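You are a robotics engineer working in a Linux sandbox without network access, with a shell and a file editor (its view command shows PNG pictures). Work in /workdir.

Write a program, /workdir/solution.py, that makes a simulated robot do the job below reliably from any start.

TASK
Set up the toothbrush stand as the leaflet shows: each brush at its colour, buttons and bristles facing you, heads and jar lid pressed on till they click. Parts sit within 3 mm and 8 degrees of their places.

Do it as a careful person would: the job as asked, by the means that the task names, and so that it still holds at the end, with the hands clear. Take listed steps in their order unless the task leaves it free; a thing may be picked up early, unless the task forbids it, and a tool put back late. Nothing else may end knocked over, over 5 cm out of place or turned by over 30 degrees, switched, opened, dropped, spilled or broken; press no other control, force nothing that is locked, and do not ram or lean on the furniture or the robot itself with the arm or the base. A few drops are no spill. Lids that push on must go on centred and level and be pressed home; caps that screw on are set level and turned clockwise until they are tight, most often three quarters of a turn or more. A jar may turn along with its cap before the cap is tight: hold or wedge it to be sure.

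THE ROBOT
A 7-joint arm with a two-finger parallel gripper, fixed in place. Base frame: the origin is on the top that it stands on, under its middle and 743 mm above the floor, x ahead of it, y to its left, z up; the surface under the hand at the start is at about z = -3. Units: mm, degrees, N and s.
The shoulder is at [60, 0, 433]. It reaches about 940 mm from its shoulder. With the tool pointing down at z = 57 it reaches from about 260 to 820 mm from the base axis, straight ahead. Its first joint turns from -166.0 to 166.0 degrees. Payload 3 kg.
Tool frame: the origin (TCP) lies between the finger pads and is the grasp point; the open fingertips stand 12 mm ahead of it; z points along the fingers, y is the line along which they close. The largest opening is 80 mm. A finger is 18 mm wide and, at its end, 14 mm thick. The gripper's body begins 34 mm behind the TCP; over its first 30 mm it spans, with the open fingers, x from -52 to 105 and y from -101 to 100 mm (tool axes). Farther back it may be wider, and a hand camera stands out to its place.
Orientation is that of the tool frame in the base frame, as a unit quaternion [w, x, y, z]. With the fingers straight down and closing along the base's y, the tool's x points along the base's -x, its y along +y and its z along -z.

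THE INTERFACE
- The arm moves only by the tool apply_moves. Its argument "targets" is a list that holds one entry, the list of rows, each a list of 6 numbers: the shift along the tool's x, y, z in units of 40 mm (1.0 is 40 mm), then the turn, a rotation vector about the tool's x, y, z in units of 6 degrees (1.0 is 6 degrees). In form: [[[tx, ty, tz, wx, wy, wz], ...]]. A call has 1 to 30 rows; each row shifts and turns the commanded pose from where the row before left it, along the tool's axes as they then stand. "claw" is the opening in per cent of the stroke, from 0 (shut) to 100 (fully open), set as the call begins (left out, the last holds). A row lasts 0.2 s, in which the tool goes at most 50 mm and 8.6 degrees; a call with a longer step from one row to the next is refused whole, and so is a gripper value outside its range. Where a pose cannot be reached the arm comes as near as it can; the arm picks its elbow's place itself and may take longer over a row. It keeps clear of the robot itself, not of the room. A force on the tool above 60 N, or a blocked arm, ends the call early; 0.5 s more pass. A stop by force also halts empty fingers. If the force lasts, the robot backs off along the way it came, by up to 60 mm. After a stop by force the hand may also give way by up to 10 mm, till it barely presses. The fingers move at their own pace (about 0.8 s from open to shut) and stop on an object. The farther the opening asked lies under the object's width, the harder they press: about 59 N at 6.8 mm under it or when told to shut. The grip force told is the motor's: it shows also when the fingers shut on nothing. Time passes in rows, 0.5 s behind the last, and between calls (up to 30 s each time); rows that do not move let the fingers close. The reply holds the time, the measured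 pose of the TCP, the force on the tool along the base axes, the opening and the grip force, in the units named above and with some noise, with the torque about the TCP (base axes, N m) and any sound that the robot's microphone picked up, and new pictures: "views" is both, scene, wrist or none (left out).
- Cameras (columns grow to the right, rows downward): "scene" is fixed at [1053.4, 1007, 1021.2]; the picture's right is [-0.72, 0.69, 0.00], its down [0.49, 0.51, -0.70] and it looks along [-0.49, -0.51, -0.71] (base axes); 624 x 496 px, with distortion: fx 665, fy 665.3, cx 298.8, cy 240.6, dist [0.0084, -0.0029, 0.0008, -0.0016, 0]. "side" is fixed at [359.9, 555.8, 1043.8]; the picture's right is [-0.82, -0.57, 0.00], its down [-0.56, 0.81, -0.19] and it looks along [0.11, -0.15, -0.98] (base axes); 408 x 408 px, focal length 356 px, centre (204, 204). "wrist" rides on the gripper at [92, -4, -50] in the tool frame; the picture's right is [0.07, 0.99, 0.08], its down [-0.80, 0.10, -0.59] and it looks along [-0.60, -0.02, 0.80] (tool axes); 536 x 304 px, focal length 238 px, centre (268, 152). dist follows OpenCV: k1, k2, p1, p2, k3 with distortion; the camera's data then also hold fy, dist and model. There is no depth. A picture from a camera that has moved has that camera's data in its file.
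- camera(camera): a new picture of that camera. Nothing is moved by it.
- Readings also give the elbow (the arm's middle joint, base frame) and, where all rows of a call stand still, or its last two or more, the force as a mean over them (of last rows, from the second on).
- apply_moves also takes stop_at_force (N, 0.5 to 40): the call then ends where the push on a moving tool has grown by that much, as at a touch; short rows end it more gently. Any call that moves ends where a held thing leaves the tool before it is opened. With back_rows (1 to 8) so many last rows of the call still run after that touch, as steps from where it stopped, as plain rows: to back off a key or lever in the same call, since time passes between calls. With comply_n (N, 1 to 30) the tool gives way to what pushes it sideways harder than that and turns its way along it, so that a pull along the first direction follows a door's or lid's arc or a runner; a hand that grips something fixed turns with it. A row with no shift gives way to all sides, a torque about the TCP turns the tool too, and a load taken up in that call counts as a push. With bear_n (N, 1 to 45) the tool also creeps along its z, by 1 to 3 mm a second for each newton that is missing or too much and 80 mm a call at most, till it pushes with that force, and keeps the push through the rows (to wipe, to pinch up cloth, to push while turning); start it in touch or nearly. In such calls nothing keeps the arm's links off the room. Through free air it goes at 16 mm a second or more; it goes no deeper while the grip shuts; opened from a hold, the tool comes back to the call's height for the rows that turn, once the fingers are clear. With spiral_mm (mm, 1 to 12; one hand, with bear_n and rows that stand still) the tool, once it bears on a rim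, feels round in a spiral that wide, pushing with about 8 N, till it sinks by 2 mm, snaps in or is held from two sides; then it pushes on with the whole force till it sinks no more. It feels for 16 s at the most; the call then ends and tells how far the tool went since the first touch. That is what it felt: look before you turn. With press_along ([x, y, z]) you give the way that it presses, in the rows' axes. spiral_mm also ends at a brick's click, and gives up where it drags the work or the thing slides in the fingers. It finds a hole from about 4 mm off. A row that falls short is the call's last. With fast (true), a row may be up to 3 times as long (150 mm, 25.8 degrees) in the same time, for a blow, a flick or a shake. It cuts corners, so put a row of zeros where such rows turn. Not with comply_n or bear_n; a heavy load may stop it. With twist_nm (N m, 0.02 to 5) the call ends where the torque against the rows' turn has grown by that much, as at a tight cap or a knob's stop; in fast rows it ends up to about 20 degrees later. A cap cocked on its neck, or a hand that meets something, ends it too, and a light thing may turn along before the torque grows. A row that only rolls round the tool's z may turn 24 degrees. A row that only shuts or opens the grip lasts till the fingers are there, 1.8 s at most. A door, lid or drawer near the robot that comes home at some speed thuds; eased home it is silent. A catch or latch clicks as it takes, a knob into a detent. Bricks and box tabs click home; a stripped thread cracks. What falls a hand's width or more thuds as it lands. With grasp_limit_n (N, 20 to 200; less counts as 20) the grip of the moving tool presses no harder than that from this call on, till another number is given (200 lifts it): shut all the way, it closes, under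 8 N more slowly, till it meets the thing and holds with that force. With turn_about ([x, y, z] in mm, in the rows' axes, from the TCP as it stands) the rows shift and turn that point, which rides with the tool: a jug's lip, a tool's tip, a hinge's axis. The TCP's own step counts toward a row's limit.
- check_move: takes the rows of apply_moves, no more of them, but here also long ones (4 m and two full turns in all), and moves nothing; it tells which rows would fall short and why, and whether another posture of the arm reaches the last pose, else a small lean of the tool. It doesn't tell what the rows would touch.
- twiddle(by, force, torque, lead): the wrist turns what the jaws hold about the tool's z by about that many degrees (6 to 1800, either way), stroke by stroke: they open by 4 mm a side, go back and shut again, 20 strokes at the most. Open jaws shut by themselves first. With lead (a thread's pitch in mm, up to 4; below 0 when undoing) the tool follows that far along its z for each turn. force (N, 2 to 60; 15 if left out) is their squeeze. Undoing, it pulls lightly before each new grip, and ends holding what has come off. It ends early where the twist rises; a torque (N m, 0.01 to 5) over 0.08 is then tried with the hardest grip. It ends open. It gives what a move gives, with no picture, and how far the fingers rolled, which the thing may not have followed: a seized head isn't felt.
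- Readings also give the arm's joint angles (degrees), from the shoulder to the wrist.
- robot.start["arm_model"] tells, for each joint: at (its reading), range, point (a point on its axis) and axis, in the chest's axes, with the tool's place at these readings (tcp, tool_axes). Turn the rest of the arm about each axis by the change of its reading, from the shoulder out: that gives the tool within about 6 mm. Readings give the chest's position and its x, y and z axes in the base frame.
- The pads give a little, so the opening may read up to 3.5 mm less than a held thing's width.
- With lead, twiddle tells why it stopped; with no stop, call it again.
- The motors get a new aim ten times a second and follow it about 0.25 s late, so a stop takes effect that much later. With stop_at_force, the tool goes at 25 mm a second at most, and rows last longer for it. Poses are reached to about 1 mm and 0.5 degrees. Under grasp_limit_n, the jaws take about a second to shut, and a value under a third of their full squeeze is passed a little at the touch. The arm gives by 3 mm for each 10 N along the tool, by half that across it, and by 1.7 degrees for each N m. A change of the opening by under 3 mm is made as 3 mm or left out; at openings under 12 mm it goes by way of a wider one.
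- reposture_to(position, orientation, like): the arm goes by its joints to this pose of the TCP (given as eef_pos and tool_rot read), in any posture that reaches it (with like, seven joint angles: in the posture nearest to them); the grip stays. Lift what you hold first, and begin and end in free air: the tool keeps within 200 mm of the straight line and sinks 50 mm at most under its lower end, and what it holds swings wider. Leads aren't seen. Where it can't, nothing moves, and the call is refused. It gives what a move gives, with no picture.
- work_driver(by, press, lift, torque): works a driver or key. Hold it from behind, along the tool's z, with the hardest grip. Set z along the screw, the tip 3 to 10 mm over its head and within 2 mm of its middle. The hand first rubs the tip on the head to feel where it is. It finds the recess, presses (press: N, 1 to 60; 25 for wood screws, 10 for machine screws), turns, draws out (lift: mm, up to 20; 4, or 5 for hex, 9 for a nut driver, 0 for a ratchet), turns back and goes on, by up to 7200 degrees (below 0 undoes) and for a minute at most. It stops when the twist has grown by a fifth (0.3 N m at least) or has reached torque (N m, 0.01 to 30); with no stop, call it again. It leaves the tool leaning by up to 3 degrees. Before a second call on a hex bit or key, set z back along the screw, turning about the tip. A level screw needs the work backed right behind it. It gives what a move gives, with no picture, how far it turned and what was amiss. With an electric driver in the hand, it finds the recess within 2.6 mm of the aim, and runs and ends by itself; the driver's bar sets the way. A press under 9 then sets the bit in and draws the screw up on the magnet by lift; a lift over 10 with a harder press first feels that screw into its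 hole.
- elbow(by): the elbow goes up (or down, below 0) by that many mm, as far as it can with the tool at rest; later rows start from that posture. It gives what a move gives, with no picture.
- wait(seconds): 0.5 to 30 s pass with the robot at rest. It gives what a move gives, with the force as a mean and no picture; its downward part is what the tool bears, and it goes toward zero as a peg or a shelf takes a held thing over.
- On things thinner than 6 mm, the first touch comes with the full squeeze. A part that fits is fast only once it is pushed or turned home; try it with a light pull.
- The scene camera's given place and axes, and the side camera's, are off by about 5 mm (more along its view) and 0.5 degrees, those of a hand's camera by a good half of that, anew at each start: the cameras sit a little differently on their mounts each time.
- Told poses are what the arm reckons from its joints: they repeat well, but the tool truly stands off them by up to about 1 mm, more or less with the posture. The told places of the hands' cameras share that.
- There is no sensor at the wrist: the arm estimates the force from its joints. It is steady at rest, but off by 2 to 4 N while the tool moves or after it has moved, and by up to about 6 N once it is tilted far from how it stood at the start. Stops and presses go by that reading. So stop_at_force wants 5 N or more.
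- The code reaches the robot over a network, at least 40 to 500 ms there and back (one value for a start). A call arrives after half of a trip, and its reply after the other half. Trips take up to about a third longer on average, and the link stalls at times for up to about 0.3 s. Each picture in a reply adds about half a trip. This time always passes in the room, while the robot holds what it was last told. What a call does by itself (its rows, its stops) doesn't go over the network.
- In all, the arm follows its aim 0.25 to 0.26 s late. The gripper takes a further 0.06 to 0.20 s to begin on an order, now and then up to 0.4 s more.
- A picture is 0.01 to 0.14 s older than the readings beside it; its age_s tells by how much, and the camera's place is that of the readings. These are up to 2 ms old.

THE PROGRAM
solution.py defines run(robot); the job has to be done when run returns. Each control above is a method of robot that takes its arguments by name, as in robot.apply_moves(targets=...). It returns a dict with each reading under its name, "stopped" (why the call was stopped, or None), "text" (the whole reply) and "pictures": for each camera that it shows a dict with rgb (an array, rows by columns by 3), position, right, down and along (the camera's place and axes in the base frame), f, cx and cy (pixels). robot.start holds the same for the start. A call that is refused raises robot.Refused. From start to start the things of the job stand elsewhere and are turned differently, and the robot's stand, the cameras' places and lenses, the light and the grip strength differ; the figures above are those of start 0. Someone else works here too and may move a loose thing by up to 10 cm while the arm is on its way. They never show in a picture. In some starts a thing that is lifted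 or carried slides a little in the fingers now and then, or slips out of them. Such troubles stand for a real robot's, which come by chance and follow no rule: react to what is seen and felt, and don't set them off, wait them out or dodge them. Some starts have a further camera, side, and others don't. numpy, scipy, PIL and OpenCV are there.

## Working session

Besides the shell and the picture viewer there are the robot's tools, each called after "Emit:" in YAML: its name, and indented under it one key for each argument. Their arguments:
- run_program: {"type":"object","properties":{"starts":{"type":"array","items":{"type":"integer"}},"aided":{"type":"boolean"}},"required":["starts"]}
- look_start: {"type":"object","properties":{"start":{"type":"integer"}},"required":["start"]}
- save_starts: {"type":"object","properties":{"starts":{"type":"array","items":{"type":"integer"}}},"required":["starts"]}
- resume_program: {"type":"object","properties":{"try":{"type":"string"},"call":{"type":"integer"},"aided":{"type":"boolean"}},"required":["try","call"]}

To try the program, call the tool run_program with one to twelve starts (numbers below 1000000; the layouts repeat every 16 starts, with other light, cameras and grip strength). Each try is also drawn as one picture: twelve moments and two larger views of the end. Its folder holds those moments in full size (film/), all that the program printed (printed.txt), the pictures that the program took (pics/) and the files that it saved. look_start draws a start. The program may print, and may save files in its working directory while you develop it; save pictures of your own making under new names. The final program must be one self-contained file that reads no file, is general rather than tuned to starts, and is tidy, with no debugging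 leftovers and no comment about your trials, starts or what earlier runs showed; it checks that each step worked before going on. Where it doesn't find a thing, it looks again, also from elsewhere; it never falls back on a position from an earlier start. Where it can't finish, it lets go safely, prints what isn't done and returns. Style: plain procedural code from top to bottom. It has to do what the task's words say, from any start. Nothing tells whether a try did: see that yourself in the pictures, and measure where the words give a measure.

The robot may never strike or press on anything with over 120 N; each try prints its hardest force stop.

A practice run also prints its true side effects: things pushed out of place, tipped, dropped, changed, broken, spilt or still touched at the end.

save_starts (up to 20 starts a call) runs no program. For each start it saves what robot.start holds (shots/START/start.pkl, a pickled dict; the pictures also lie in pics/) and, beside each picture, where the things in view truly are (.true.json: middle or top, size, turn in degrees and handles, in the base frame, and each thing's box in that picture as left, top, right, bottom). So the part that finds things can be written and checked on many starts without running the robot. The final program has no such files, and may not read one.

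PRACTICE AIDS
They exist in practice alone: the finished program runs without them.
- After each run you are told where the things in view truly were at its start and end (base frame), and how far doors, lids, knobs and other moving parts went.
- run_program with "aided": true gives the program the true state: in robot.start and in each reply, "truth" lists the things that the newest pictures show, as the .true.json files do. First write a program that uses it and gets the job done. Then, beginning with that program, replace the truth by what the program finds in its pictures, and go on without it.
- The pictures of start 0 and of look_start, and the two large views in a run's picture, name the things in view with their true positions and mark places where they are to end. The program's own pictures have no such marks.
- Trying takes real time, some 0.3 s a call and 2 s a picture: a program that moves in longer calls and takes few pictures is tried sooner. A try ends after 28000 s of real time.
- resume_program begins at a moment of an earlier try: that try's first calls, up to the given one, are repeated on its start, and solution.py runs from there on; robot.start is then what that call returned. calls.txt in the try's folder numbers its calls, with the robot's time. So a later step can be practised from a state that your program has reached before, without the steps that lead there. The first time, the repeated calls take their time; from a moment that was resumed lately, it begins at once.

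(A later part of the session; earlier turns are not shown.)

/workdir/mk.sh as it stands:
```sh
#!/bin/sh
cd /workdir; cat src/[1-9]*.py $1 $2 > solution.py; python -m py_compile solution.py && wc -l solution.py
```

```bash
cd /workdir && cat src/45_plan* src/60_main*
```

```text
# ---------------------------------------------------------------- choosing a move

# For each kind: the points (x, z) to grip it at, best first, the camera's sides, the hardest squeeze,
# and how deep it goes into its seat.
GRIPS = {
    "rail": ([(x, 16.5) for x in (0, 12, -12, 26, -26, 42, -42, 58, -58, 75, -75)], (0, 180), 200, PIN_TOP - PLATE_TOP),
    "handle": ([(0, 107), (0, 112)], ANY_SIDE, 200, RAIL_TOP),
    "head": ([(0, 57), (0, 64), (0, 72)], FOUR_SIDES, 200, SHAFT_TOP - HANDLE_TOP),
    "cup": ([(0, 58), (0, 65), (0, 72)], ANY_SIDE, 20, RING_TOP - PLATE_TOP),
    "tube": ([(0, 94)], FOUR_SIDES, 20, RING_TOP - PLATE_TOP),
    "timer": ([(0, 58), (0, 69)], ANY_SIDE, 25, RING_TOP - PLATE_TOP),
    "jar": ([(0, 28), (0, 34), (0, 40)], ANY_SIDE, 30, RING_TOP - PLATE_TOP),
    "lid": ([(0, 19.5)], ANY_SIDE, 200, LID_PLUG),
}
# For each kind when it has fallen: the levels to grip it at, each with how far short of its axis the tool stays.
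FALLEN_GRIPS = {
    "rail": [(7.5, 15)],
    "handle": list(product((70, 88, 52, 104, 32, 12), (3, 8))),
    "head": list(product((60, 66), (9, 11, 13))) + [(52, 9), (14, 8.5), (25, 9)],
    "cup": list(product((48, 60), (3, 8))),
    "tube": [(55, 7), (42, 6), (68, 8.5)],
    "timer": list(product((60, 45), (3, 8))),
    "jar": list(product((28, 20), (3, 8))),
    "lid": [(9.5, 3), (9.5, 8)],
}
LEAFLET_STEPS = (("rail",), ("handle",), ("head",), ("cup", "tube"), ("timer", "jar"), ("lid",))
NO_MOVE = (0.0, None, None)


def between_pads(part, hold):
    """Where a part begins and ends along the closing line; `hold` is the tool's pose in the part's frame."""
    x, y, z = carry(inverse(hold), part["cloud"]).T
    y = y[(np.abs(x) < 9) & (z > -10) & (z < 12)]
    return np.array([y.min(), y.max()] if len(y) else [0, 0])


def width_in(part, hold):
    return np.ptp(between_pads(part, hold))


def centred(part, hold):
    return hold @ frame((0, between_pads(part, hold).mean(), 0))


def from_above(part, holds):
    """Those holds of a part in which the fingers point down enough and close about level."""
    upward = part["pose"][2] @ np.array(holds)
    return np.array(holds)[(upward[:, 2] < -0.35) & (np.abs(upward[:, 1]) < 0.52)]


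def holds_of(job, part):
    """Groups of holds for a part as it stands or lies, each with its worth from 0 to 1."""
    if standing(part):
        points, sides = GRIPS[part["kind"]][:2]
        for lean, (rank, (x, z)) in product((0, 10, -10, 20, -20, 28, -28, 35, -35, 42, 50), enumerate(points)):
            yield (1 - abs(lean) / 80) * 0.94 ** rank, [tool_frame((x, 0, z * job["size"]), side, lean) for side in sides]
    else:
        sides = bearing(part["pose"][2]) + np.arange(0, 360, 15)
        across = from_above(part, [tool_frame((0, 0, 0), *turn) for turn in product(sides, np.arange(-135, 136, 7.5))])
        endwise = from_above(part, [frame(yaw=side, roll=90) for side in sides])
        for rank, (z, short) in enumerate(FALLEN_GRIPS[part["kind"]]):
            yield 0.9 ** rank, frame((0, 0, z * job["size"])) @ across @ frame((0, 0, -short))
        for x, short in product((0, 6, -6), (8, 10.5)) if part["kind"] in ("head", "timer") else ():
            yield 0.3 - abs(x) / 60, frame(part["middle"]) @ endwise @ frame((x, 0, -short))


def is_sound(job, part, hold):
    """Whether the pads take hold of enough of a part, and the hand's body keeps off it."""
    return width_in(part, hold @ frame((0, 0, -3.5))) > 0.7 * width_in(part, hold) \
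        and room_round(job["hand"]["shape"], hold, part["cloud"], 2) > 1.5


def ease_of(job, part, poses, holds):
    """How well the arm can hold a part, from 0 (not at all) to 1: a row for each pose, a column for each hold."""
    poses, widths = np.array(poses), np.minimum([width_in(part, hold) + LEAST_PLAY for hold in holds], 80)
    tools = (poses[:, None] @ holds).reshape(-1, 4, 4)
    likeness = np.column_stack([(tools * (50, 50, 50, 0.5)).reshape(-1, 16), np.tile(widths / 4, len(poses))])
    _, firsts, same = np.unique(np.int32(np.floor(likeness + 0.3)), axis=0, return_index=True, return_inverse=True)
    tools, poses, widths = tools[firsts], poses[firsts // len(holds)], widths[firsts % len(holds)]
    corners = np.array(list(product((-9, 9), (-14, -1, 1, 14), (12,))))
    corners = corners + np.sign(corners) * (0, 0.5, 0) * widths[:, None, None]
    fingers, body = (above_floor(job, carry_all(tools, points)).min(axis=1) for points in (corners, job["hand"]["cloud"][::3]))
    ease = np.maximum(1 - 1.7 * np.abs(tools[:, 2, 1]), 0) * (3 - tools[:, 2, 2]) / 4 * (fingers > 0.5) * (body > 2)
    cloud, chosen = obstacles(job, [part]), ease > 0
    if chosen.any():
        angles, spare = postures(job, tools[chosen])
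        spare = np.minimum(spare, postures(job, frame((0, 0, 45)) @ tools[chosen])[1])
        ease[chosen] *= np.clip((spare - 2) / 8, 0, 1) * np.clip(arm_room(job, angles, cloud) / 15 + 0.7, 0, 1)
        ease[chosen] *= np.clip(angles[:, 5] / 25, tools[chosen, 2, 2] ** 2, 1)    # a straight wrist leans poorly
    cloud = cloud[KDTree(poses[:, :3, 3]).query(cloud, distance_upper_bound=350)[0] < 350]
    for n in np.flatnonzero(ease):
        ease[n] *= max(room_round(finger_shapes(widths[n]), tools[n], cloud, min(fingers[n], 6)) - 0.5, 0) / 5.5
        ease[n] *= max(room_round(job["hand"]["shape"], tools[n], cloud, min(body[n], 12)) - 2, 0) / 10
    eyes = (tools @ job["mount"])[:, :3, 3] + (0, 0, 25)
    ease *= 1 - 0.6 * hidden(others(job, part), eyes, poses[:, :3, 3] + (0, 0, GRIPS[part["kind"]][3] + 8))
    return ease[same.ravel()].reshape(-1, len(holds))


def best_move(job, part, goals):
    """The hold that suits both a part's present pose and one of some goals: its ease, the hold and the goal."""
    best = NO_MOVE
    for worth, holds in holds_of(job, part) if len(goals) else ():
        holds = np.array([centred(part, hold) for hold in holds if worth > best[0] and is_sound(job, part, hold)])
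        if len(holds):
            start = worth * ease_of(job, part, [part["pose"]], holds)[0]
            for tool in part["tried"]:    # a hold that has failed counts for less, and so do those like it
                start *= 1 - 0.7 * np.exp(-((part["pose"] @ holds - tool)[:, :3, 3] ** 2).sum(axis=1) / 12 ** 2)
                start *= 1 - 0.4 * np.exp(-((part["pose"] @ holds - tool)[:, :3, :3] ** 2).sum(axis=(1, 2)) / 0.5 ** 2)
            chosen = [n for n in np.argsort(-start, kind="stable")[:40] if start[n] > best[0]]
            if chosen:
                score = start[chosen] * ease_of(job, part, goals, holds[chosen])
                goal, n = np.unravel_index(score.argmax(), score.shape)
                best = most_trusted([best, (score.max(), holds[chosen[n]], goals[goal])])
    return best


def seat_move(job, part):
    goals = [seat_of(job, part) @ frame(yaw=turn) for turn in free_turns(part)]
    return best_move(job, part, goals) if standing(part) else NO_MOVE


def free_spots(job, part, shunned):
    """Some bare, level places for a part, away from the `shunned` places; the handiest first."""
    spots = job["spots"]
    room = KDTree(obstacles(job, [part])[:, :2]).query(spots[:, :2])[0]
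    cost = np.linalg.norm(spots - middle_of(part), axis=1) - 4 * np.minimum(room, 110)
    cost -= 3 * np.minimum(job["inland"][cells(spots)], 120)
    chosen = []
    for n in np.argsort(cost):
        if room[n] > 50 and all(np.linalg.norm(spots[n] - place) > 150 for place in shunned) \
                and all(np.linalg.norm(spots[n] - place) > 70 for place in chosen):
            chosen.append(spots[n])
    return chosen[:12]


def aside_move(job, part, shunned=()):
    """A move that stands a part on a free spot for a better grip or out of the way, or else lays it there."""
    spots, cloud = free_spots(job, part, shunned), obstacles(job, [part])
    lying = [frame(pitch=90) @ frame(-part["middle"], spin - bearing(part["pose"][2])) for spin in range(0, 360, 30)]

    def suits(goal):
        points = carry(goal, part["cloud"][::7])
        return above_floor(job, points).min() > -2 and job["inland"][cells(points)].min() > 10 \
            and room_round(part["shape"], goal, cloud) > 20 \
            and (len(shunned) or not standing(part) or seat_move(job, dict(part, pose=goal))[0] > 0)

    best = NO_MOVE
    for worth, ways, step in [(1, [np.eye(4)], 70)] if standing(part) else [(1, [np.eye(4)], 30), (0.3, lying, 60)]:
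        for first in range(0, len(spots), 3):
            if best[0] < 0.1 * worth:
                goals = [frame(spot, yaw) @ raised(way, -carry(way, part["cloud"])[:, 2].min())
                         for spot, yaw, way in product(spots[first:first + 3], range(0, 340, step), ways)]
                ease, hold, goal = best_move(job, part, [goal for goal in goals if suits(goal)])
                best = most_trusted([best, (worth * ease, hold, goal)])
    return best


def left_of_step(job):
    """The parts still to be fitted in the first step that is not done."""
    for kinds in LEAFLET_STEPS:
        left = [part for part in job["parts"] if part["kind"] in kinds and not part["placed"]]
        if left:
            return left
    return []


def next_part(job):
    """The part of this step that is easiest to fit now and does not bar the way for a last one."""
    left = left_of_step(job)

    def merit(part):
        ease, pose = seat_move(job, part)[0], part["pose"]
        part["pose"] = seat_of(job, part)
        after = [seat_move(job, other)[0] for other in left if other is not part and len(left) == 2]
        part["pose"] = pose
        return (ease + 1e-4) * (min(after, default=1) + 0.01) * 0.5 ** part["tries"]

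    stand = job["things"]["stand"]
    in_the_way = [part for part in left if not standing(part) and part["tries"] < 4
                  and room_round(stand["shape"], stand["pose"], middle_of(part)[None], 100) < 100]
    return max(in_the_way or left, key=merit) if len(left) > 1 else left[0]


def blockers(job, part):
    """The fewest neighbours that have to go before a part can be held where it is; fitted ones only as a last resort."""
    fixed = [name for other in job["parts"] if other["placed"]
             for name in (other["base"], other["name"] * (other["kind"] in CLICKING))] + [part["name"]]
    near = sorted((np.hypot(*(middle_of(other) - middle_of(part))[:2]), other["name"])
                  for other in job["parts"] if other["name"] not in fixed)
    near = [name for distance, name in near[:5] if distance < 170]
    groups = [group for count in range(4) for group in combinations(near, count)]
    for group in sorted(groups, key=lambda group: sum(job["things"][name]["placed"] for name in group)):
        rest = {name: thing for name, thing in job["things"].items() if name not in group}
        if best_move(dict(job, things=rest), part, [part["pose"]])[0] > 0.01:
            return [job["things"][name] for name in group]
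    return []


def plan(job, part):
    """The next move towards fitting a part: what is moved, the hold, the goal, and whether that is the seat."""
    ease, hold, goal = seat_move(job, part)
    if ease:
        return part, hold, goal, True
    for hemmed_in in (part, dict(part, pose=seat_of(job, part), tried=[])):
        for mover in blockers(job, hemmed_in):
            ease, hold, goal = aside_move(job, mover, [middle_of(hemmed_in)])
            if ease:
                return mover, hold, goal, False
    ease, hold, goal = aside_move(job, part)
    if not ease:
        raise Trouble(f"there is no room to grip the {part['name']}")
    return part, hold, goal, False


# ---------------------------------------------------------------- the job

def make_move(job):
    """Fits the next part, or moves something so that it can be fitted."""
    for part in job["parts"]:
        if part["pose"] is None:
            part["tries"] += 2
            find_again(job, part)
    part, job["waiting"] = job["waiting"] or next_part(job), None
    part["tries"] += 1
    job["busy_at"] = middle_of(part)
    view = size_up(job, part)[0]
    mover, hold, goal, seated = plan(job, part)
    job["busy_at"] = middle_of(mover)
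    pick_up(job, mover, hold, view if mover is part else size_up(job, mover)[0])
    job["busy_at"], mover["placed"] = goal[:3, 3], False
    if seated:
        put_in(job, part, yaw_of(goal) - yaw_of(seat_of(job, part)))
        part["placed"] = True
        check_fit(job, part)
    else:
        job["waiting"] = None if mover is part else part
        put_down(job, goal)
        take_stock(job, goal[:3, 3])


def back_off(job):
    """Puts a held part back where it was taken, sets down whatever else is in the fingers, and lifts the hand."""
    reply = stand_still(job, 3)
    if job["held"]:
        go_straight(job, raised(job["tool"], 15), 5)
        put_down(job, job["held"]["taken_from"])
    elif reply["grip_force"] > 1 and job["gap"] > 2:
        go_straight(job, raised(job["tool"], job["table"] - job["tool"][2, 3]), 2, stop_at_force=6)
        stand_still(job, 3, claw=min(job["gap"] + 14, 80) / 0.8)
    go_straight(job, raised(job["tool"], max(job["table"] + CLEAR_HEIGHT - job["tool"][2, 3], 15)), 15)


def work(job):
    """Makes moves till a last look shows the job done. After a setback it looks at what happened and goes on."""
    troubles, upset = 0, False
    while troubles < MOST_TROUBLES and all(part["placed"] or part["tries"] < MOST_TRIES for part in job["parts"]):
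        try:
            if upset:
                back_off(job)
                take_stock(job, job["busy_at"])
                upset = False
            job["busy_at"] = middle_of(job["things"]["stand"]) + (0, 0, 50)
            if left_of_step(job):
                make_move(job)
            else:
                take_stock(job, job["busy_at"])
                if not left_of_step(job):
                    return
        except (Trouble, job["robot"].Refused) as trouble:
            print("Setback:", trouble)
            troubles, upset = troubles + 1, True


def run(robot):
    job = new_job(robot)
    try:
        survey(job)
        work(job)
        back_off(job)
    except (Trouble, robot.Refused) as trouble:
        print("Stopped:", trouble)
        job["held"] = None
        back_off(job)
    left = [part["name"] for part in job["parts"] or new_parts(job) if not part["placed"]]
    print("Not fitted: " + ", ".join(left) if left else "The stand is set up.")
```

```bash
cd /workdir && cat src/50_handling*; cat /tmp/a.py; cat dev/common.py
```

```text
# ---------------------------------------------------------------- picking up

def read_tags(job, rail, view):
    """Notes which way round the rail is and which hole has which colour's tag. Tells whether they could be read."""
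    patch = np.array(list(product(range(-9, 10, 3), (TAG_Y - 1.5, TAG_Y + 1.5), [RAIL_TOP])))
    for pose in ways_round(rail, rail["pose"], False):
        pixels = np.array([project(view, carry(pose, (patch + (x, 0, 0)) * job["size"])) for x in HOLES_X])
        match = np.array([pick_out(paint_map(job, view, colour), pixels).mean(axis=1) for colour in BRUSH_COLOURS])
        colours, holes = linear_sum_assignment(match, maximize=True)
        if np.sort(match[colours, holes])[1] > 0.4:
            rail["pose"], job["holes"] = pose, {colour: HOLES_X[hole] for colour, hole in zip(BRUSH_COLOURS, holes)}
            return True
    return False


def confirm(job, part, views):
    """Measures a part again where it is believed to be."""
    trust, pose = measure_again(job, part, views)
    if trust < STILL_THERE:
        raise Trouble(f"the {part['name']} is not where it was")
    part["pose"] = pose


def size_up(job, part):
    """Looks at a part and its neighbours till its place and its way round are known.

    Gives the last picture, and whether the way round was seen in it.
    """
    views, kind = [], part["kind"] if standing(part) else None
    for turn in (0, 26, -26, 0, 70, -70):
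        middle = middle_of(part)
        side = yaw_of(part["pose"]) - 90 if kind in ("handle", "rail") else swing_and_side(job["tool"])[1]
        views.append(look_at(job, middle, side + turn, 38 if kind == "handle" else 13, 230))
        for other in job["parts"]:
            if other is part or not other["placed"] and np.linalg.norm(middle_of(other) - middle) < 170:
                if in_plain_sight(job, other, views[-1]):
                    confirm(job, other if other is part else dict(other), views[-1:])
        if kind == "handle":
            if fit_button(job, part, views[-1]):
                return views[-1], True
            guess_button(job, part, views)
            if fit_button(job, part, views[-1]):
                return views[-1], True
        elif kind != "rail" or read_tags(job, part, views[-1]):
            return views[-1], True
    if kind == "rail":
        raise Trouble("the rail's colour tags could not be read")
    return views[-1], False


def opening_for(job, part, hold):
    """An opening that shares the free room evenly between the fingers' inner and outer sides."""
    least = width_in(part, hold) + LEAST_PLAY
    room = room_round(finger_shapes(least), part["pose"] @ hold, obstacles(job, [part]))
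    return min(80.0, least + np.clip(room - LEAST_PLAY / 2, 0, 12 if standing(part) else 4))


def drawn_back(part, tool, height):
    """A tool pose drawn up between the fingers' planes, till it is so far above a part."""
    way = np.array([0, 0, 1]) - tool[2, 1] * tool[:3, 1]
    return shifted(tool, way / way[2] * (carry(part["pose"], part["cloud"])[:, 2].max() + height - tool[2, 3]))


def arrive(job, goal, gap=None):
    if not travel(job, goal, gap):
        raise Trouble("the arm fell short of its goal")


def shut_on(job, part, width):
    """Closes the fingers on a part; on the soft tube, step by step till they just hold it."""
    limit = GRIPS[part["kind"]][2]
    if part["kind"] == "tube":
        for opening in np.arange(job["gap"] - 3.2, max(width - 12, 2), -3.2):
            if stand_still(job, 3, claw=opening / 0.8, grasp_limit_n=limit)["grip_force"] > (2.2 if standing(part) else 5.5):
                break
    else:
        stand_still(job, 4, claw=0, grasp_limit_n=limit)
    return job["reply"]["grip_force"] > 2 and max(width - 11, 2) < job["gap"] < width + 4


def pick_up(job, part, hold, view):
    """Grips a part and lifts it clear. At a fallen part, the fingers feel for what it lies on."""
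    part["tried"].append(part["pose"] @ hold)
    arrive(job, drawn_back(part, part["pose"] @ hold, 30), opening_for(job, part, hold))
    close_view, before = snap(job), part["pose"]
    confirm(job, part, [close_view])
    confirm(job, part, [view, close_view])
    if part["kind"] == "tube" and standing(part):    # its turn showed best from above
        part["pose"] = part["pose"] @ frame(yaw=yaw_of(before) - yaw_of(part["pose"]))
    tool, (deeper, step) = part["pose"] @ hold, (0, 4) if standing(part) else (2, 2)
    go_straight(job, drawn_back(part, tool, 17))
    if not go_straight(job, raised(tool, -deeper), step, stop_at_force=7):
        if job["tool"][2, 3] > tool[2, 3] + 3 - deeper:
            part["tried"].append(tool)
            raise Trouble(f"the fingers met something at the {part['name']}")
        go_straight(job, raised(job["tool"], 0.6))
    if not shut_on(job, part, width_in(part, hold)):
        raise Trouble(f"the fingers missed the {part['name']}")
    part["taken_from"] = part["pose"]
    job.update(held=part, grip=inverse(centred(part, inverse(part["pose"]) @ job["tool"])), least_gap=0.6 * job["gap"])
    go_straight(job, raised(job["tool"], 30), 8)
    part["tried"] = []


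# ---------------------------------------------------------------- putting in place

# The offsets at which a part is tried while it does not go in. The second lands on the rim, and so finds its height.
FEELING_STEPS = [(0, 0), (4, 0), (0, 0)] + [carry(frame(yaw=angle), (radius, 0, 0))[:2]
                                            for radius, step in ((1.3, 60), (2.6, 45)) for angle in range(0, 360, step)]


def set_grip(job, pose):
    job["held"]["pose"], job["grip"] = pose, inverse(job["tool"]) @ pose


def measure_grip(job, view):
    """Measures how far the part has slid down in the fingers, and how it sits in them."""
    part = job["held"]
    axes = tool_frame(job["tool"][:3, 3], bearing(job["tool"][:3, 1]) + 90)
    upset = tilt_of(part["taken_from"]) > 3
    slack = np.array([1, 0.5, 1, 0.5, 3 if upset or part["kind"] == "rail" else 0.5, 2 * (part["kind"] in ("rail", "head"))])
    level, sliding = slack * (1, 1, 0.05, 1, 1, 1), slack * (0.05, 1, 1, 1, 0.2, 1)
    fits = [(max(fit_outline(job, part, part["pose"], [view], level, axes)[1] + 0.07, 0.62), part["pose"])]
    for start in (raised(part["pose"], -slide) for slide in range(2, 32, 2)):
        if width_in(part, inverse(start) @ job["tool"]) > job["gap"] - 1:
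            fits.append(fit_outline(job, part, start, [view], sliding, axes, (3, 2, 1, 1))[1::-1])
    slid = most_trusted(fits)[1]
    pose, support = best_fit(job, part, slid if part["pose"][2, 3] - slid[2, 3] > 1.5 else part["pose"], [view], level, axes)
    if support > 0.55:
        set_grip(job, pose)


def measure_base(job, base, view):
    """Measures the thing that a part goes on."""
    turn = 0.5 * (base["kind"] in ("stand", "rail"))
    pose, support = best_fit(job, base, base["pose"], [view], (2, 2, 0.15, 0, 0, turn))
    if support < STILL_THERE + 0.05:
        raise Trouble(f"the {base['name']} is not where it was")
    if base["kind"] == "stand":
        move_stand(job, pose)
    base["pose"] = pose


def settle(job, goal):
    """Goes gently to a pose and makes up what the joints' friction leaves. Tells whether nothing was touched."""
    for _ in range(3):
        if not go_straight(job, goal, 3, stop_at_force=6):
            return False
        if np.hypot(*(goal - job["tool"])[:2, 3]) < 0.4 and np.linalg.norm(turn_of(inverse(goal) @ job["tool"])) < 0.3:
            break
    return True


def lower(job, goal, rim):
    """Lowers the held part towards a pose till it touches, past a rim of that height. Gives the height that is left."""
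    part = job["held"]
    tool = goal @ inverse(job["grip"])
    go_straight(job, raised(tool, max(job["tool"][2, 3] - tool[2, 3], rim + 4)), 5)
    if settle(job, raised(tool, rim + 3)):
        go_straight(job, raised(tool, -1 if part["kind"] == "tube" else -14), 1.5, stop_at_force=6)
    return job["tool"][2, 3] - tool[2, 3]


def press(job, force):
    stand_still(job, 6, bear_n=force, press_along=(-job["tool"][2, :3]).tolist())


def press_till_click(job, clicks):
    """Presses harder and harder till there are more than so many clicks, then eases off. Tells whether anything gave."""
    height = job["tool"][2, 3]
    for force in (14, 22, 30, 38, 45):
        if job["clicks"] == clicks:
            press(job, force)
    if job["clicks"] == clicks:
        go_straight(job, raised(job["tool"], -3), 0.5)
    press(job, 3)
    return job["clicks"] > clicks or job["tool"][2, 3] < height - 2


def let_go(job):
    """Opens the fingers and draws them up over the part."""
    part, job["held"] = job["held"], None
    stand_still(job, 3, claw=max(opening_for(job, part, inverse(job["grip"])), min(job["gap"] + 8, 80)) / 0.8)
    go_straight(job, drawn_back(part, job["tool"], 30), 12)


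def push_on_top(job, part, clicks):
    """Presses a part home with the shut fingertips."""
    side, lean = swing_and_side(job["tool"])[1], np.degrees(np.arcsin(job["tool"][2, 0]))
    tip = tool_frame(carry(part["pose"], (0, 0, part["high"][2])), side, lean) @ frame((np.clip(lean, -9, 9), 0, -12))
    go_straight(job, raised(tip, 20), 5)
    stand_still(job, 4, claw=0)
    go_straight(job, tip, 2, stop_at_force=6)
    press_till_click(job, clicks)
    go_straight(job, raised(tip, 20), 5)
    stand_still(job, 3, claw=60)


def put_down(job, goal):
    """Carries the held part to a pose on the table or a board and sets it down by feel."""
    arrive(job, raised(goal, 36) @ inverse(job["grip"]))
    measure_grip(job, snap(job))
    lower(job, goal, 11)
    let_go(job)


def put_in(job, part, turn):
    """Carries the held part to its seat, lowers it in by feel, presses it home where it has to click, and lets go."""
    depth, clicks = GRIPS[part["kind"]][3] * job["size"], job["clicks"]
    must_click = part["kind"] in CLICKING
    arrive(job, raised(seat_of(job, part) @ frame(yaw=turn), depth + TRAVEL_ROOM) @ inverse(job["grip"]))
    for number, aside in enumerate(FEELING_STEPS):
        if number in (0, 2):
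            view = snap(job)
            measure_grip(job, view)
            measure_base(job, job["things"][part["base"]], view)
        height = lower(job, shifted(seat_of(job, part) @ frame(yaw=turn), (*aside, 0)), depth)
        inside = height < depth - (2.5 if part["kind"] != "lid" else 1.2) and number != 1
        if inside and (not must_click or press_till_click(job, clicks) or height < 6):
            break
        if inside or height > depth + 1.5:    # it stands on the rim, so the grip's height was misjudged
            set_grip(job, raised(part["pose"], depth - height))
        go_straight(job, raised(job["tool"], 4 + depth * (number < 2)), 5)
    else:
        raise Trouble(f"the {part['name']} did not go in")
    if height > 2 and not must_click and part["kind"] != "tube":
        press(job, 12)
        press(job, 3)
    part["pose"] = seat_of(job, part) @ frame(yaw=turn)
    let_go(job)
    if must_click and job["clicks"] == clicks:
        push_on_top(job, part, clicks)
        if job["clicks"] == clicks:
            raise Trouble(f"the {part['name']} did not click")


def check_fit(job, part):
    """Makes sure by a picture that a part sits in its seat and faces the right way."""
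    turns_freely = part["kind"] in ("handle", "tube")
    if not turns_freely:
        confirm(job, part, [snap(job)])
    elif not size_up(job, part)[1]:
        part["pose"] = frame(part["pose"][:3, 3], yaw_of(seat_of(job, part)))
    miss = inverse(seat_of(job, part)) @ part["pose"]
    turned = min(abs(wrap(yaw_of(miss) - turn)) for turn in free_turns(part))
    if turns_freely and turned > (4 if part["tries"] < 3 else 7):
        part["placed"] = False
        raise Trouble(f"the {part['name']} is turned by {turned:.0f} degrees")
    if not at_seat(job, part, part["pose"]):
        raise Trouble(f"the {part['name']} is off its seat")
exec(open('/workdir/dev/common.py').read())
for run,name,call in (('017_start35','yellow handle',118),('017_start38','timer',345),('015_start11','blue head',None)):
    R=rec(run); st=[s for s in R['states'] if s[0]=='plan' and s[1]==name and (call is None or s[2]==call)][-1]; job=job_at(R,st[3]); p=job['things'][name]
    for i in range(4):
        t=time.time()
        try: m,h,g,s=plan(job,p)
        except Trouble as e: print(e,round(time.time()-t)); break
        print(run,m['name'],h[:3,3],g[:3,3],round(tilt_of(g)),s,round(time.time()-t)); m['pose']=g; m['placed']=False
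        if m is p: break
import sys,pickle,glob,time,types,os
os.environ.setdefault('OMP_NUM_THREADS','1'); os.environ.setdefault('OPENBLAS_NUM_THREADS','1')
for f in sorted(glob.glob('/workdir/src/[1-9]*.py')): exec(compile(open(f).read(),f,'exec'))
np.set_printoptions(precision=2,suppress=True,linewidth=190)
TN={'rail':'white brush rail','cup':'teal rinsing cup','tube':'pink toothpaste tube','timer':'orange sand timer','jar':'white floss pick jar','lid':'bamboo jar lid','stand':'toothbrush stand'}
for c in BRUSH_COLOURS:
    for k in ('handle','head'): TN[f'{c} {k}']=f'{c} toothbrush {k}'
def tpose(T,n):
    t=T[TN[n]]; return frame((*t['centre'][:2],t['foot_top_z'][0]),t['yaw'])
def load(f):
    d=pickle.load(open(f,'rb')); job=new_job(types.SimpleNamespace(start=d['start']))
    return d,job
SURV=sorted(glob.glob('/workdir/runs/00[56]_*/survey.pkl'))
def load2(f):
    d,job=load(f); job['size']=d['size']; job['table']=job['floor'][:]=d['stand'][2,3]
    job['things']['stand']=new_thing('stand',resized(SHAPES['stand'],d['size']),d['stand'],'stand')
    if 'leaflet' in d: job['things']['leaflet']=d['leaflet']
    job['grey']={'wrist':stand_grey(job,d['views']),'scene':stand_grey(job,d['scenes'])}
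    return d,job,new_parts(job)
def overlay(job,th,pose,v,size=300):
    P,_=visible_outline(job,th,pose,v); allp=project(v,carry(pose,th['cloud'])); allp=np.clip(allp,0,v['rgb'].shape[1::-1])
    lo,hi=allp.min(0),allp.max(0); c=(lo+hi)/2; k=size/((hi-lo).max()+16); sg=-1 if v['on_hand'] else 1
    M=np.array([[sg*k,0,size/2-sg*k*c[0]],[0,sg*k,size/2-sg*k*c[1]]])
    m=cv2.warpAffine(np.ascontiguousarray(v['rgb'][...,::-1]),M,(size,size),flags=cv2.INTER_CUBIC); m=(255*(m/255.)**.75).astype(np.uint8)
    for p in project(v,carry(pose,P))@M[:,:2].T+M[:,2]: cv2.circle(m,tuple(np.round(p*8).astype(int)),5,(255,255,0),-1,cv2.LINE_AA,3)
    return m
def sheet(O,n,f='/workdir/v/a.png'):
    O=list(O)+[0*O[0]]*(-len(O)%n); cv2.imwrite(f,np.vstack([np.hstack(O[i:i+n]) for i in range(0,len(O),n)]))
def rec(run):
    return pickle.load(open(f'/workdir/runs/{run}/rec.pkl','rb'))
def job_at(R,state):
    import copy
    job=new_job(types.SimpleNamespace(start=R['start'])); T=state['things']
    job.update(copy.deepcopy({k:v for k,v in state.items() if k!='things'}))
    if 'leaflet' in T: job['things']['leaflet']=new_thing('leaflet',T['leaflet']['shape'],spacing=10)
    if 'stand' in T: job['things']['stand']=new_thing('stand',resized(SHAPES['stand'],job['size']),None,'stand')
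    job['parts']=new_parts(job)
    for n in T:
        if 'collar' in n: job['things'][n]=new_thing(n,resized(COLLAR,job['size']))
    for n,t in T.items():
        if n in job['things']: job['things'][n].update(copy.deepcopy(t))
    job['held']=job['held'] and job['things'][job['held']]
    return job
def at(R,n):
    v,s,T,call=R['views'][n]; return dict(v),job_at(R,s),T
def show(v,k=1.0,txt=''):
    m=np.ascontiguousarray(v['rgb'][::-1,::-1,::-1] if v['on_hand'] else v['rgb'][...,::-1]); m=cv2.resize(m,(int(536*k),int(304*k)),interpolation=cv2.INTER_CUBIC); m=(255*(m/255.)**.8).astype(np.uint8); cv2.putText(m,txt or 'v%d'%v['n'],(3,15),0,.5,(255,255,255)); return m
def crop(v,pts,size=260,txt=''):
    allp=np.clip(project(v,pts),0,v['rgb'].shape[1::-1]); lo,hi=allp.min(0),allp.max(0); c=(lo+hi)/2; k=size/((hi-lo).max()+16); sg=-1 if v['on_hand'] else 1
    M=np.array([[sg*k,0,size/2-sg*k*c[0]],[0,sg*k,size/2-sg*k*c[1]]])
    m=cv2.warpAffine(np.ascontiguousarray(v['rgb'][...,::-1]),M,(size,size),flags=cv2.INTER_CUBIC); m=(255*(m/255.)**.8).astype(np.uint8); cv2.putText(m,txt,(3,14),0,.45,(255,255,255)); return m
```

```bash
cd /workdir && cp -r src /tmp/src_v4 && ./mk.sh dev/hook.py && cat dev/hook.py && cat dev/t_why.py && cat sh.sh lg.sh
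```

```text
1958 solution.py


# ================= dev hook
import pickle as _pk, time as _tm, traceback as _tb, copy as _cp
np.set_printoptions(precision=2,suppress=True,linewidth=220)
_L=[]; _V=[]; _T={}; _J=[None]; _N=[0]; _D=[0]; _S=[]; _TX=[]
_TN={'rail':'white brush rail','cup':'teal rinsing cup','tube':'pink toothpaste tube','timer':'orange sand timer','jar':'white floss pick jar','lid':'bamboo jar lid','stand':'toothbrush stand'}
for _c in BRUSH_COLOURS:
    for _k in ('handle','head'): _TN[f'{_c} {_k}']=f'{_c} toothbrush {_k}'
def _f(a):
    if isinstance(a,dict): return a.get('name') or ('v%s'%a.get('n') if 'rgb' in a else 'job')
    if isinstance(a,np.ndarray) and a.shape==(4,4):
        if a[2,2]<-0.3: sw,sd=swing_and_side(a); return 'T[%.1f %.1f %.1f s%.1f l%.1f]'%(*a[:3,3],sd,np.degrees(np.linalg.norm(sw)))
        return 'P[%.1f %.1f %.1f y%.1f t%.1f]'%(*a[:3,3],yaw_of(a),tilt_of(a))
    if isinstance(a,(list,tuple)): return '('+' '.join(_f(x) for x in a[:7])+')'
    if isinstance(a,(float,np.floating)): return '%.2f'%a
    return str(a)[:60]
def _log(s): _L.append('%4d %s%s'%(_N[0],'  '*_D[0],s))
def _tr(n):
    t=_T.get(_TN.get(n)); return '' if not t else ' TRUE[%g %g %g y%g t%g]'%(*t['centre'][:2],t['foot_top_z'][0],t['yaw'],t.get('tilt',0))
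def _state(job):
    s={k:_cp.deepcopy(v) for k,v in job.items() if k not in ('robot','things','hand','held','reply','parts','views','floor','inland','spots')}
    s.update({k:job[k] for k in ('floor','inland','spots') if k in job}); s['reply']={k:v for k,v in job['reply'].items() if k not in('pictures','truth')}; _J[0]=job
    s['held']=job['held'] and job['held']['name']
    s['things']={n:{k:_cp.deepcopy(v) for k,v in t.items() if k not in (('cloud','samples','views') if n=='leaflet' else ('cloud','samples','shape','low','high','middle','views'))} for n,t in job['things'].items()}
    return s
def _wrap(name,quiet=False):
    fn=globals().get(name)
    if fn is None: return
    def w(*a,**k):
        _log(name+' '+' '.join(_f(x) for x in a[1:])+(' '+_f(a[1]['pose']) if len(a)>1 and isinstance(a[1],dict) and 'name' in a[1] else '')); at=len(_L); _D[0]+=1; t=_tm.process_time()
        if name in('pick_up','put_in','make_move','plan','take_stock','put_down'): _S.append((name,_f(a[1]) if len(a)>1 else '',_N[0],_state(a[0])))
        try: r=fn(*a,**k)
        except Exception as e: _log('!! '+repr(e)); raise
        finally: _D[0]-=1
        tail=' -> '+_f(r)+(' '+_f(a[1]['pose'])+_tr(a[1]['name']) if len(a)>1 and isinstance(a[1],dict) and 'name' in a[1] and not quiet else '')+(' %.0fs'%(_tm.process_time()-t) if _tm.process_time()-t>2 else '')
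        if at==len(_L): _L[-1]+=tail
        else: _log('/'+name+tail)
        return r
    globals()[name]=w
class _R:
    def __init__(s,r): s._r=r; s.start=r.start; s.Refused=r.Refused
    def __getattr__(s,n):
        def call(**k):
            r=getattr(s._r,n)(**k); _N[0]+=1
            for t in r.get('truth') or []: _T[t['name']]=t
            snd=[l for l in r['text'].split('\n') if any(x in l for x in ('sound','click','snap','thud','heard','spiral','felt','sank'))]
            _log('. %s n%d %s p%s F%s gap%.1f g%.0f %s %s'%(n[:5],len(k.get('targets',[[]])[0]),' '.join(f'{a}={_f(b)}' for a,b in k.items() if a!='targets'),np.array(r['eef_pos']),np.array(r['ft_force']),r['finger_gap'],r['grip_force'],(r['stopped'] or '')[:46],' '.join(snd))+(' q%s'%np.round(r['joint angles']).astype(int) if 'views' in k else ''))
            if r['stopped'] and 'as much as' not in r['stopped']: _TX.append(r['text'])
            return r
        return call
_snap=snap
def snap(job,*a,**k):
    v=_snap(job,*a,**k); v['n']=len(_V); _V.append((v,_state(job),dict(_T),_N[0])); _L[-1]+=' =v%d'%v['n']; return v
for _n in 'survey_stand survey next_part find_again plan size_up pick_up put_in fit_button put_down take_stock check_fit push_on_top aside_move back_off measure_grip lower'.split(): _wrap(_n)
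_best_fit=best_fit
def best_fit(job,thing,pose,views,*a,**k):
    r=_best_fit(job,thing,pose,views,*a,**k)
    if len(views)<3: _log('fit %s %s %s -> %s %.2f%s'%(thing['name'],_f(views),_f(pose),_f(r[0]),r[1],_tr(thing['name'])))
    return r
_search=search
def search(job,part,views,*a,**k):
    r=_search(job,part,views,*a,**k); _log('search %s %d views %s -> %s%s'%(part['name'],len(views),_f(a[1:]),_f(r),_tr(part['name']))); return r
_measure_again=measure_again
def measure_again(job,part,views):
    r=_measure_again(job,part,views)
    if len(views)>2 or r[0]<.6: _log('again %s %s -> %s%s'%(part['name'],_f(views),_f(r),_tr(part['name'])))
    return r
def _judge():
    job=_J[0]; t=_T.get(_TN['stand'])
    if not t or not job or not job['holes']: return
    def tp(n): t=_T[_TN[n]]; return frame((*t['centre'][:2],t['foot_top_z'][0]),t['yaw'])
    for n in _TN: job['things'][n]['pose']=tp(n)
    bad=[]; w=np.zeros(4)
    for p in job['parts']:
        m=inverse(seat_of(job,p))@p['pose']
        e=np.array([np.hypot(m[0,3],m[1,3]+2.2*(p['kind']=='head')),abs(m[2,3]),min(abs(wrap(yaw_of(m)-x)) for x in free_turns(p))*(len(free_turns(p))<3),_T[_TN[p['name']]].get('tilt',0)]); w=np.maximum(w,e)
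        if (e>(2.5,1.6,5,3)).any(): bad.append('%s %s'%(p['name'],e.round(1)))
    print('WORST xy,z,yaw,tilt',w.round(1),*bad)
_run=run
def run(robot):
    for t in robot.start.get('truth') or []: _T[t['name']]=t
    try: _run(_R(robot))
    except Exception: print(_tb.format_exc()[-200:]); _log(_tb.format_exc())
    open('texts.txt','w').write('\n\n'.join(_TX))
    open('log.txt','w').write('\n'.join(_L)+'\n')
    _pk.dump(dict(start=robot.start,states=_S,views=[({k:v[k] for k in ('rgb','told','on_hand','pose','tool','gap','focal','centre','n')},s,t,n) for v,s,t,n in _V]),open('rec.pkl','wb'))
    _judge()
    print('calls',_N[0],'pics',len(_V),'cpu',round(_tm.process_time()))
__name__='x'; exec(open('/workdir/dev/t_plan.py').read())
def why(job,p,pose,holds):
    tools=np.array([pose@h for h in holds]); a,s=postures(job,tools); s2=postures(job,frame((0,0,45))@tools)[1]; c=obstacles(job,[p]); ar=arm_room(job,a,c)
    return ['sp%4.0f/%3.0f q4 %3.0f q6 %3.0f q7 %4.0f arm%3.0f f%5.1f b%5.1f'%(s[i],s2[i],a[i,3],a[i,5],a[i,6],ar[i],room_round(finger_shapes(width_in(p,h)+8),tools[i],c),room_round(job['hand']['shape'],tools[i],c)) for i,h in enumerate(holds)]
def explain(n,name,leans=(0,),pts=None):
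    job=true_job('/workdir/shots/%d/start.pkl'%n); p=job['things'][name]
    k=[i for i,s in enumerate(LEAFLET_STEPS) if p['kind'] in s][0]
    for q in job['parts']:
        if any(q['kind'] in s for s in LEAFLET_STEPS[:k]): q['pose']=seat_of(job,q); q['placed']=True
    print(n,name,p['pose'][:3,3],'r%.0f'%np.hypot(*(p['pose'][:2,3]-job['shoulder'][:2])),seat_of(job,p)[:3,3])
    for (x,z),lean in product(pts or GRIPS[p['kind']][0][:1],leans):
        holds=[centred(p,tool_frame((x,0,z*job['size']),s,lean)) for s in GRIPS[p['kind']][1]]
        for s,a,b in zip(GRIPS[p['kind']][1],why(job,p,p['pose'],holds),why(job,p,seat_of(job,p),holds)): print('  x%d l%d s%3d'%(x,lean,s),a,'|',b)
if len(sys.argv)<2:
    explain(15,'rail',(0,),[(0,16.5),(58,16.5),(-58,16.5)]); explain(15,'green head',(0,40)); explain(1,'yellow head',(0,30)); explain(14,'blue head',(0,40)); explain(6,'tube'); explain(15,'tube'); explain(0,'tube')
#!/bin/sh
# sh.sh run fromcall tocall [grep] [width]
awk -v a=$2 -v b=$3 '$1>=a&&$1<=b' /workdir/runs/$1/log.txt | sed 's/ apply / /; s/stop_at_force/saf/; s/grasp_limit_n/gl/; s/views=wrist/pic/; s/press_along=([^)]*)//; s/: the force on the tool.*//; s/  */ /g; s/ P\[[^]]*\] TRUE/ TRUE/; s/claw=100.00//' | grep -E "${4:-.}" | cut -c1-${5:-160}
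#!/bin/sh
# usage: lg.sh run 'from-regex' 'to-regex' [width]
awk "/$2/{f=1} f{print} f&&/$3/{exit}" /workdir/runs/$1/log.txt | sed 's/ apply / /; s/stop_at_force/saf/; s/grasp_limit_n/gl/; s/views=wrist/pic/; s/: the force on the tool.*//; s/  */ /g' | cut -c1-${4:-150}
```

Emit:
run_program:
  starts: [48,51,54,57]
  aided: true

```text
start 48: the program ran to its end; ended at 872 s after 380 calls; force stops 0; side effects: none; picture: runs/018_start48/film.png
truly, at the start (base frame, mm): toothbrush stand middle [432.0, 279.0, 16.0], turned -154.0 degrees; white brush rail middle [206.0, 361.0, 15.0], turned 107.0 degrees; red toothbrush handle middle [677.0, 336.0, 77.0], turned -39.0 degrees; red toothbrush head middle [741.0, 437.0, 44.0], turned -176.0 degrees; yellow toothbrush handle middle [733.0, 349.0, 77.0], turned -162.0 degrees; yellow toothbrush head middle [629.0, 398.0, 44.0], turned -159.0 degrees; green toothbrush handle middle [621.0, 323.0, 77.0], turned -167.0 degrees; green toothbrush head middle [664.0, 391.0, 44.0], turned 170.0 degrees; blue toothbrush handle middle [789.0, 362.0, 77.0], turned 23.0 degrees; blue toothbrush head middle [721.0, 412.0, 44.0], turned -150.0 degrees; teal rinsing cup middle [62.0, 278.0, 44.0], turned -170.0 degrees; pink toothpaste tube middle [156.0, 282.0, 62.0], turned 40.0 degrees; orange sand timer middle [24.0, 339.0, 42.0], turned -50.0 degrees; white floss pick jar middle [97.0, 353.0, 27.0], turned 113.0 degrees; bamboo jar lid middle [54.0, 435.0, 15.0], turned 66.0 degrees; brush stand leaflet middle [382.0, 46.0, 129.0], turned -171.0 degrees
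truly, at the end (base frame, mm): toothbrush stand middle [432.0, 279.0, 16.0], turned -154.0 degrees; white brush rail middle [448.0, 246.0, 22.0], turned -154.0 degrees; red toothbrush handle middle [529.0, 283.0, 85.0], turned -154.0 degrees; red toothbrush head middle [528.0, 285.0, 176.0], turned -153.0 degrees; yellow toothbrush handle middle [477.0, 258.0, 85.0], turned -155.0 degrees; yellow toothbrush head middle [476.0, 260.0, 176.0], turned -154.0 degrees; green toothbrush handle middle [423.0, 231.0, 85.0], turned -154.0 degrees; green toothbrush head middle [422.0, 233.0, 176.0], turned -153.0 degrees; blue toothbrush handle middle [370.0, 204.0, 85.0], turned -157.0 degrees; blue toothbrush head middle [369.0, 206.0, 176.0], turned -155.0 degrees; teal rinsing cup middle [502.0, 349.0, 52.0], turned -164.0 degrees; pink toothpaste tube middle [439.0, 319.0, 70.0], turned -154.0 degrees; orange sand timer middle [388.0, 295.0, 50.0], turned 85.0 degrees; white floss pick jar middle [333.0, 266.0, 35.0], turned -70.0 degrees; bamboo jar lid middle [333.0, 266.0, 58.0], turned 22.0 degrees; brush stand leaflet middle [382.0, 46.0, 129.0], turned -171.0 degrees
Setback: the arm fell short of its goal
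The stand is set up.
WORST xy,z,yaw,tilt [1.9 0.4 3.  0. ]
calls 380 pics 84 cpu 94

start 51: the program ran to its end; ended at 807 s after 354 calls; force stops 0; side effects: none; picture: runs/018_start51/film.png
truly, at the start (base frame, mm): toothbrush stand middle [559.0, 130.0, 11.0], turned 137.0 degrees; white brush rail middle [374.0, 304.0, 10.0], turned 61.0 degrees; red toothbrush handle middle [780.0, -8.0, 70.0], turned 143.0 degrees; red toothbrush head middle [812.0, 50.0, 38.0], turned 81.0 degrees; yellow toothbrush handle middle [745.0, 35.0, 70.0], turned 48.0 degrees; yellow toothbrush head middle [789.0, 70.0, 38.0], turned 142.0 degrees; green toothbrush handle middle [815.0, -51.0, 70.0], turned -105.0 degrees; green toothbrush head middle [862.0, -18.0, 38.0], turned 148.0 degrees; blue toothbrush handle middle [849.0, -93.0, 70.0], turned 153.0 degrees; blue toothbrush head middle [898.0, -31.0, 38.0], turned 166.0 degrees; teal rinsing cup middle [220.0, 354.0, 38.0], turned -44.0 degrees; pink toothpaste tube middle [264.0, 325.0, 55.0], turned -101.0 degrees; orange sand timer middle [245.0, 438.0, 36.0], turned -84.0 degrees; white floss pick jar middle [294.0, 387.0, 22.0], turned 112.0 degrees; bamboo jar lid middle [278.0, 471.0, 10.0], turned 117.0 degrees; brush stand leaflet middle [425.0, -79.0, 125.0], turned 134.0 degrees
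truly, at the end (base frame, mm): toothbrush stand middle [559.0, 130.0, 11.0], turned 137.0 degrees; white brush rail middle [535.0, 104.0, 17.0], turned 137.0 degrees; red toothbrush handle middle [596.0, 43.0, 77.0], turned 138.0 degrees; red toothbrush head middle [597.0, 45.0, 164.0], turned 136.0 degrees; yellow toothbrush handle middle [554.0, 83.0, 77.0], turned 136.0 degrees; yellow toothbrush head middle [556.0, 84.0, 164.0], turned 136.0 degrees; green toothbrush handle middle [513.0, 121.0, 77.0], turned 137.0 degrees; green toothbrush head middle [514.0, 123.0, 164.0], turned 137.0 degrees; blue toothbrush handle middle [472.0, 161.0, 77.0], turned 137.0 degrees; blue toothbrush head middle [473.0, 162.0, 164.0], turned 138.0 degrees; teal rinsing cup middle [646.0, 91.0, 45.0], turned 173.0 degrees; pink toothpaste tube middle [598.0, 137.0, 63.0], turned -43.0 degrees; orange sand timer middle [558.0, 174.0, 44.0], turned -147.0 degrees; white floss pick jar middle [514.0, 215.0, 29.0], turned 159.0 degrees; bamboo jar lid middle [514.0, 215.0, 51.0], turned 163.0 degrees; brush stand leaflet middle [425.0, -79.0, 125.0], turned 134.0 degrees
Setback: the cup is not where it was
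The stand is set up.
WORST xy,z,yaw,tilt [1.6 2.  1.  0. ] rail [0.4 2.  0.  0. ] cup [0.3 2.  0.  0. ] tube [0.6 2.  0.  0. ] timer [0.7 2.  0.  0. ]
calls 354 pics 78 cpu 101

start 54: the program ran to its end; ended at 827 s after 336 calls; force stops 0; side effects: none; picture: runs/018_start54/film.png
truly, at the start (base frame, mm): toothbrush stand middle [443.0, 336.0, 14.0], turned -175.0 degrees; white brush rail middle [177.0, 350.0, 13.0], turned 104.0 degrees; red toothbrush handle middle [630.0, 213.0, 75.0], turned -143.0 degrees; red toothbrush head middle [821.0, 208.0, 42.0], turned 148.0 degrees; yellow toothbrush handle middle [735.0, 169.0, 75.0], turned -22.0 degrees; yellow toothbrush head middle [654.0, 256.0, 42.0], turned -170.0 degrees; green toothbrush handle middle [788.0, 147.0, 75.0], turned 180.0 degrees; green toothbrush head middle [785.0, 228.0, 42.0], turned 162.0 degrees; blue toothbrush handle middle [683.0, 191.0, 75.0], turned 48.0 degrees; blue toothbrush head middle [686.0, 250.0, 42.0], turned 171.0 degrees; teal rinsing cup middle [47.0, 260.0, 42.0], turned -77.0 degrees; pink toothpaste tube middle [143.0, 271.0, 60.0], turned 96.0 degrees; orange sand timer middle [21.0, 311.0, 41.0], turned -47.0 degrees; white floss pick jar middle [77.0, 365.0, 26.0], turned 146.0 degrees; bamboo jar lid middle [32.0, 413.0, 13.0], turned -4.0 degrees; toothbrush board middle [720.0, 208.0, 6.0], turned 157.0 degrees
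truly, at the end (base frame, mm): toothbrush stand middle [443.0, 336.0, 14.0], turned -175.0 degrees; white brush rail middle [447.0, 300.0, 20.0], turned -175.0 degrees; red toothbrush handle middle [536.0, 304.0, 83.0], turned -178.0 degrees; red toothbrush head middle [536.0, 306.0, 173.0], turned -175.0 degrees; yellow toothbrush handle middle [476.0, 301.0, 83.0], turned -173.0 degrees; yellow toothbrush head middle [476.0, 303.0, 173.0], turned -176.0 degrees; green toothbrush handle middle [417.0, 295.0, 83.0], turned -175.0 degrees; green toothbrush head middle [417.0, 297.0, 173.0], turned -176.0 degrees; blue toothbrush handle middle [359.0, 290.0, 83.0], turned -175.0 degrees; blue toothbrush head middle [359.0, 292.0, 173.0], turned -176.0 degrees; teal rinsing cup middle [535.0, 376.0, 50.0], turned -111.0 degrees; pink toothpaste tube middle [465.0, 370.0, 68.0], turned -175.0 degrees; orange sand timer middle [409.0, 366.0, 48.0], turned -45.0 degrees; white floss pick jar middle [346.0, 361.0, 33.0], turned 111.0 degrees; bamboo jar lid middle [346.0, 361.0, 56.0], turned 31.0 degrees; rinsing things board middle [115.0, 335.0, 0.0], turned -165.0 degrees
The stand is set up.
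WORST xy,z,yaw,tilt [1.6 0.8 3.  0. ]
calls 336 pics 73 cpu 130

start 57: the program ran to its end; ended at 771 s after 332 calls; force stops 0; side effects: none; picture: runs/018_start57/film.png
truly, at the start (base frame, mm): toothbrush stand middle [462.0, 245.0, 11.0], turned 152.0 degrees; white brush rail middle [232.0, 410.0, 9.0], turned 44.0 degrees; red toothbrush handle middle [690.0, 91.0, 72.0], turned 34.0 degrees; red toothbrush head middle [814.0, 110.0, 39.0], turned 118.0 degrees; yellow toothbrush handle middle [800.0, 61.0, 72.0], turned 159.0 degrees; yellow toothbrush head middle [727.0, 162.0, 39.0], turned 166.0 degrees; green toothbrush handle middle [745.0, 76.0, 72.0], turned -32.0 degrees; green toothbrush head middle [655.0, 194.0, 39.0], turned -164.0 degrees; blue toothbrush handle middle [635.0, 107.0, 72.0], turned -140.0 degrees; blue toothbrush head middle [778.0, 155.0, 39.0], turned 155.0 degrees; teal rinsing cup middle [92.0, 469.0, 39.0], turned 144.0 degrees; pink toothpaste tube middle [140.0, 423.0, 57.0], turned -31.0 degrees; orange sand timer middle [140.0, 513.0, 37.0], turned 43.0 degrees; white floss pick jar middle [184.0, 469.0, 22.0], turned 149.0 degrees; bamboo jar lid middle [214.0, 553.0, 9.0], turned 27.0 degrees; rinsing things board middle [188.0, 446.0, -3.0], turned 139.0 degrees
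truly, at the end (base frame, mm): toothbrush stand middle [462.0, 245.0, 11.0], turned 152.0 degrees; white brush rail middle [445.0, 213.0, 17.0], turned 151.0 degrees; red toothbrush handle middle [522.0, 167.0, 80.0], turned 151.0 degrees; red toothbrush head middle [523.0, 169.0, 170.0], turned 151.0 degrees; yellow toothbrush handle middle [470.0, 196.0, 80.0], turned 152.0 degrees; yellow toothbrush head middle [471.0, 198.0, 170.0], turned 152.0 degrees; green toothbrush handle middle [417.0, 225.0, 80.0], turned 148.0 degrees; green toothbrush head middle [418.0, 227.0, 170.0], turned 151.0 degrees; blue toothbrush handle middle [365.0, 253.0, 80.0], turned 151.0 degrees; blue toothbrush head middle [367.0, 255.0, 170.0], turned 150.0 degrees; teal rinsing cup middle [560.0, 229.0, 46.0], turned 76.0 degrees; pink toothpaste tube middle [499.0, 261.0, 65.0], turned -32.0 degrees; orange sand timer middle [450.0, 288.0, 45.0], turned 132.0 degrees; white floss pick jar middle [395.0, 319.0, 30.0], turned -160.0 degrees; bamboo jar lid middle [395.0, 319.0, 53.0], turned 19.0 degrees; brush stand leaflet middle [403.0, -19.0, 124.0], turned 146.0 degrees
The stand is set up.
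WORST xy,z,yaw,tilt [1.5 0.9 4.  0. ]
calls 332 pics 75 cpu 91
```

```bash
cd /workdir && grep -n '!!' runs/018_start48/log.txt runs/018_start51/log.txt | cut -c1-160; head -c 1500 runs/018_start48/texts.txt
```

```text
runs/018_start48/log.txt:695: 309   !! Trouble('the arm fell short of its goal')
runs/018_start51/log.txt:554: 255   !! Trouble('the cup is not where it was')
```

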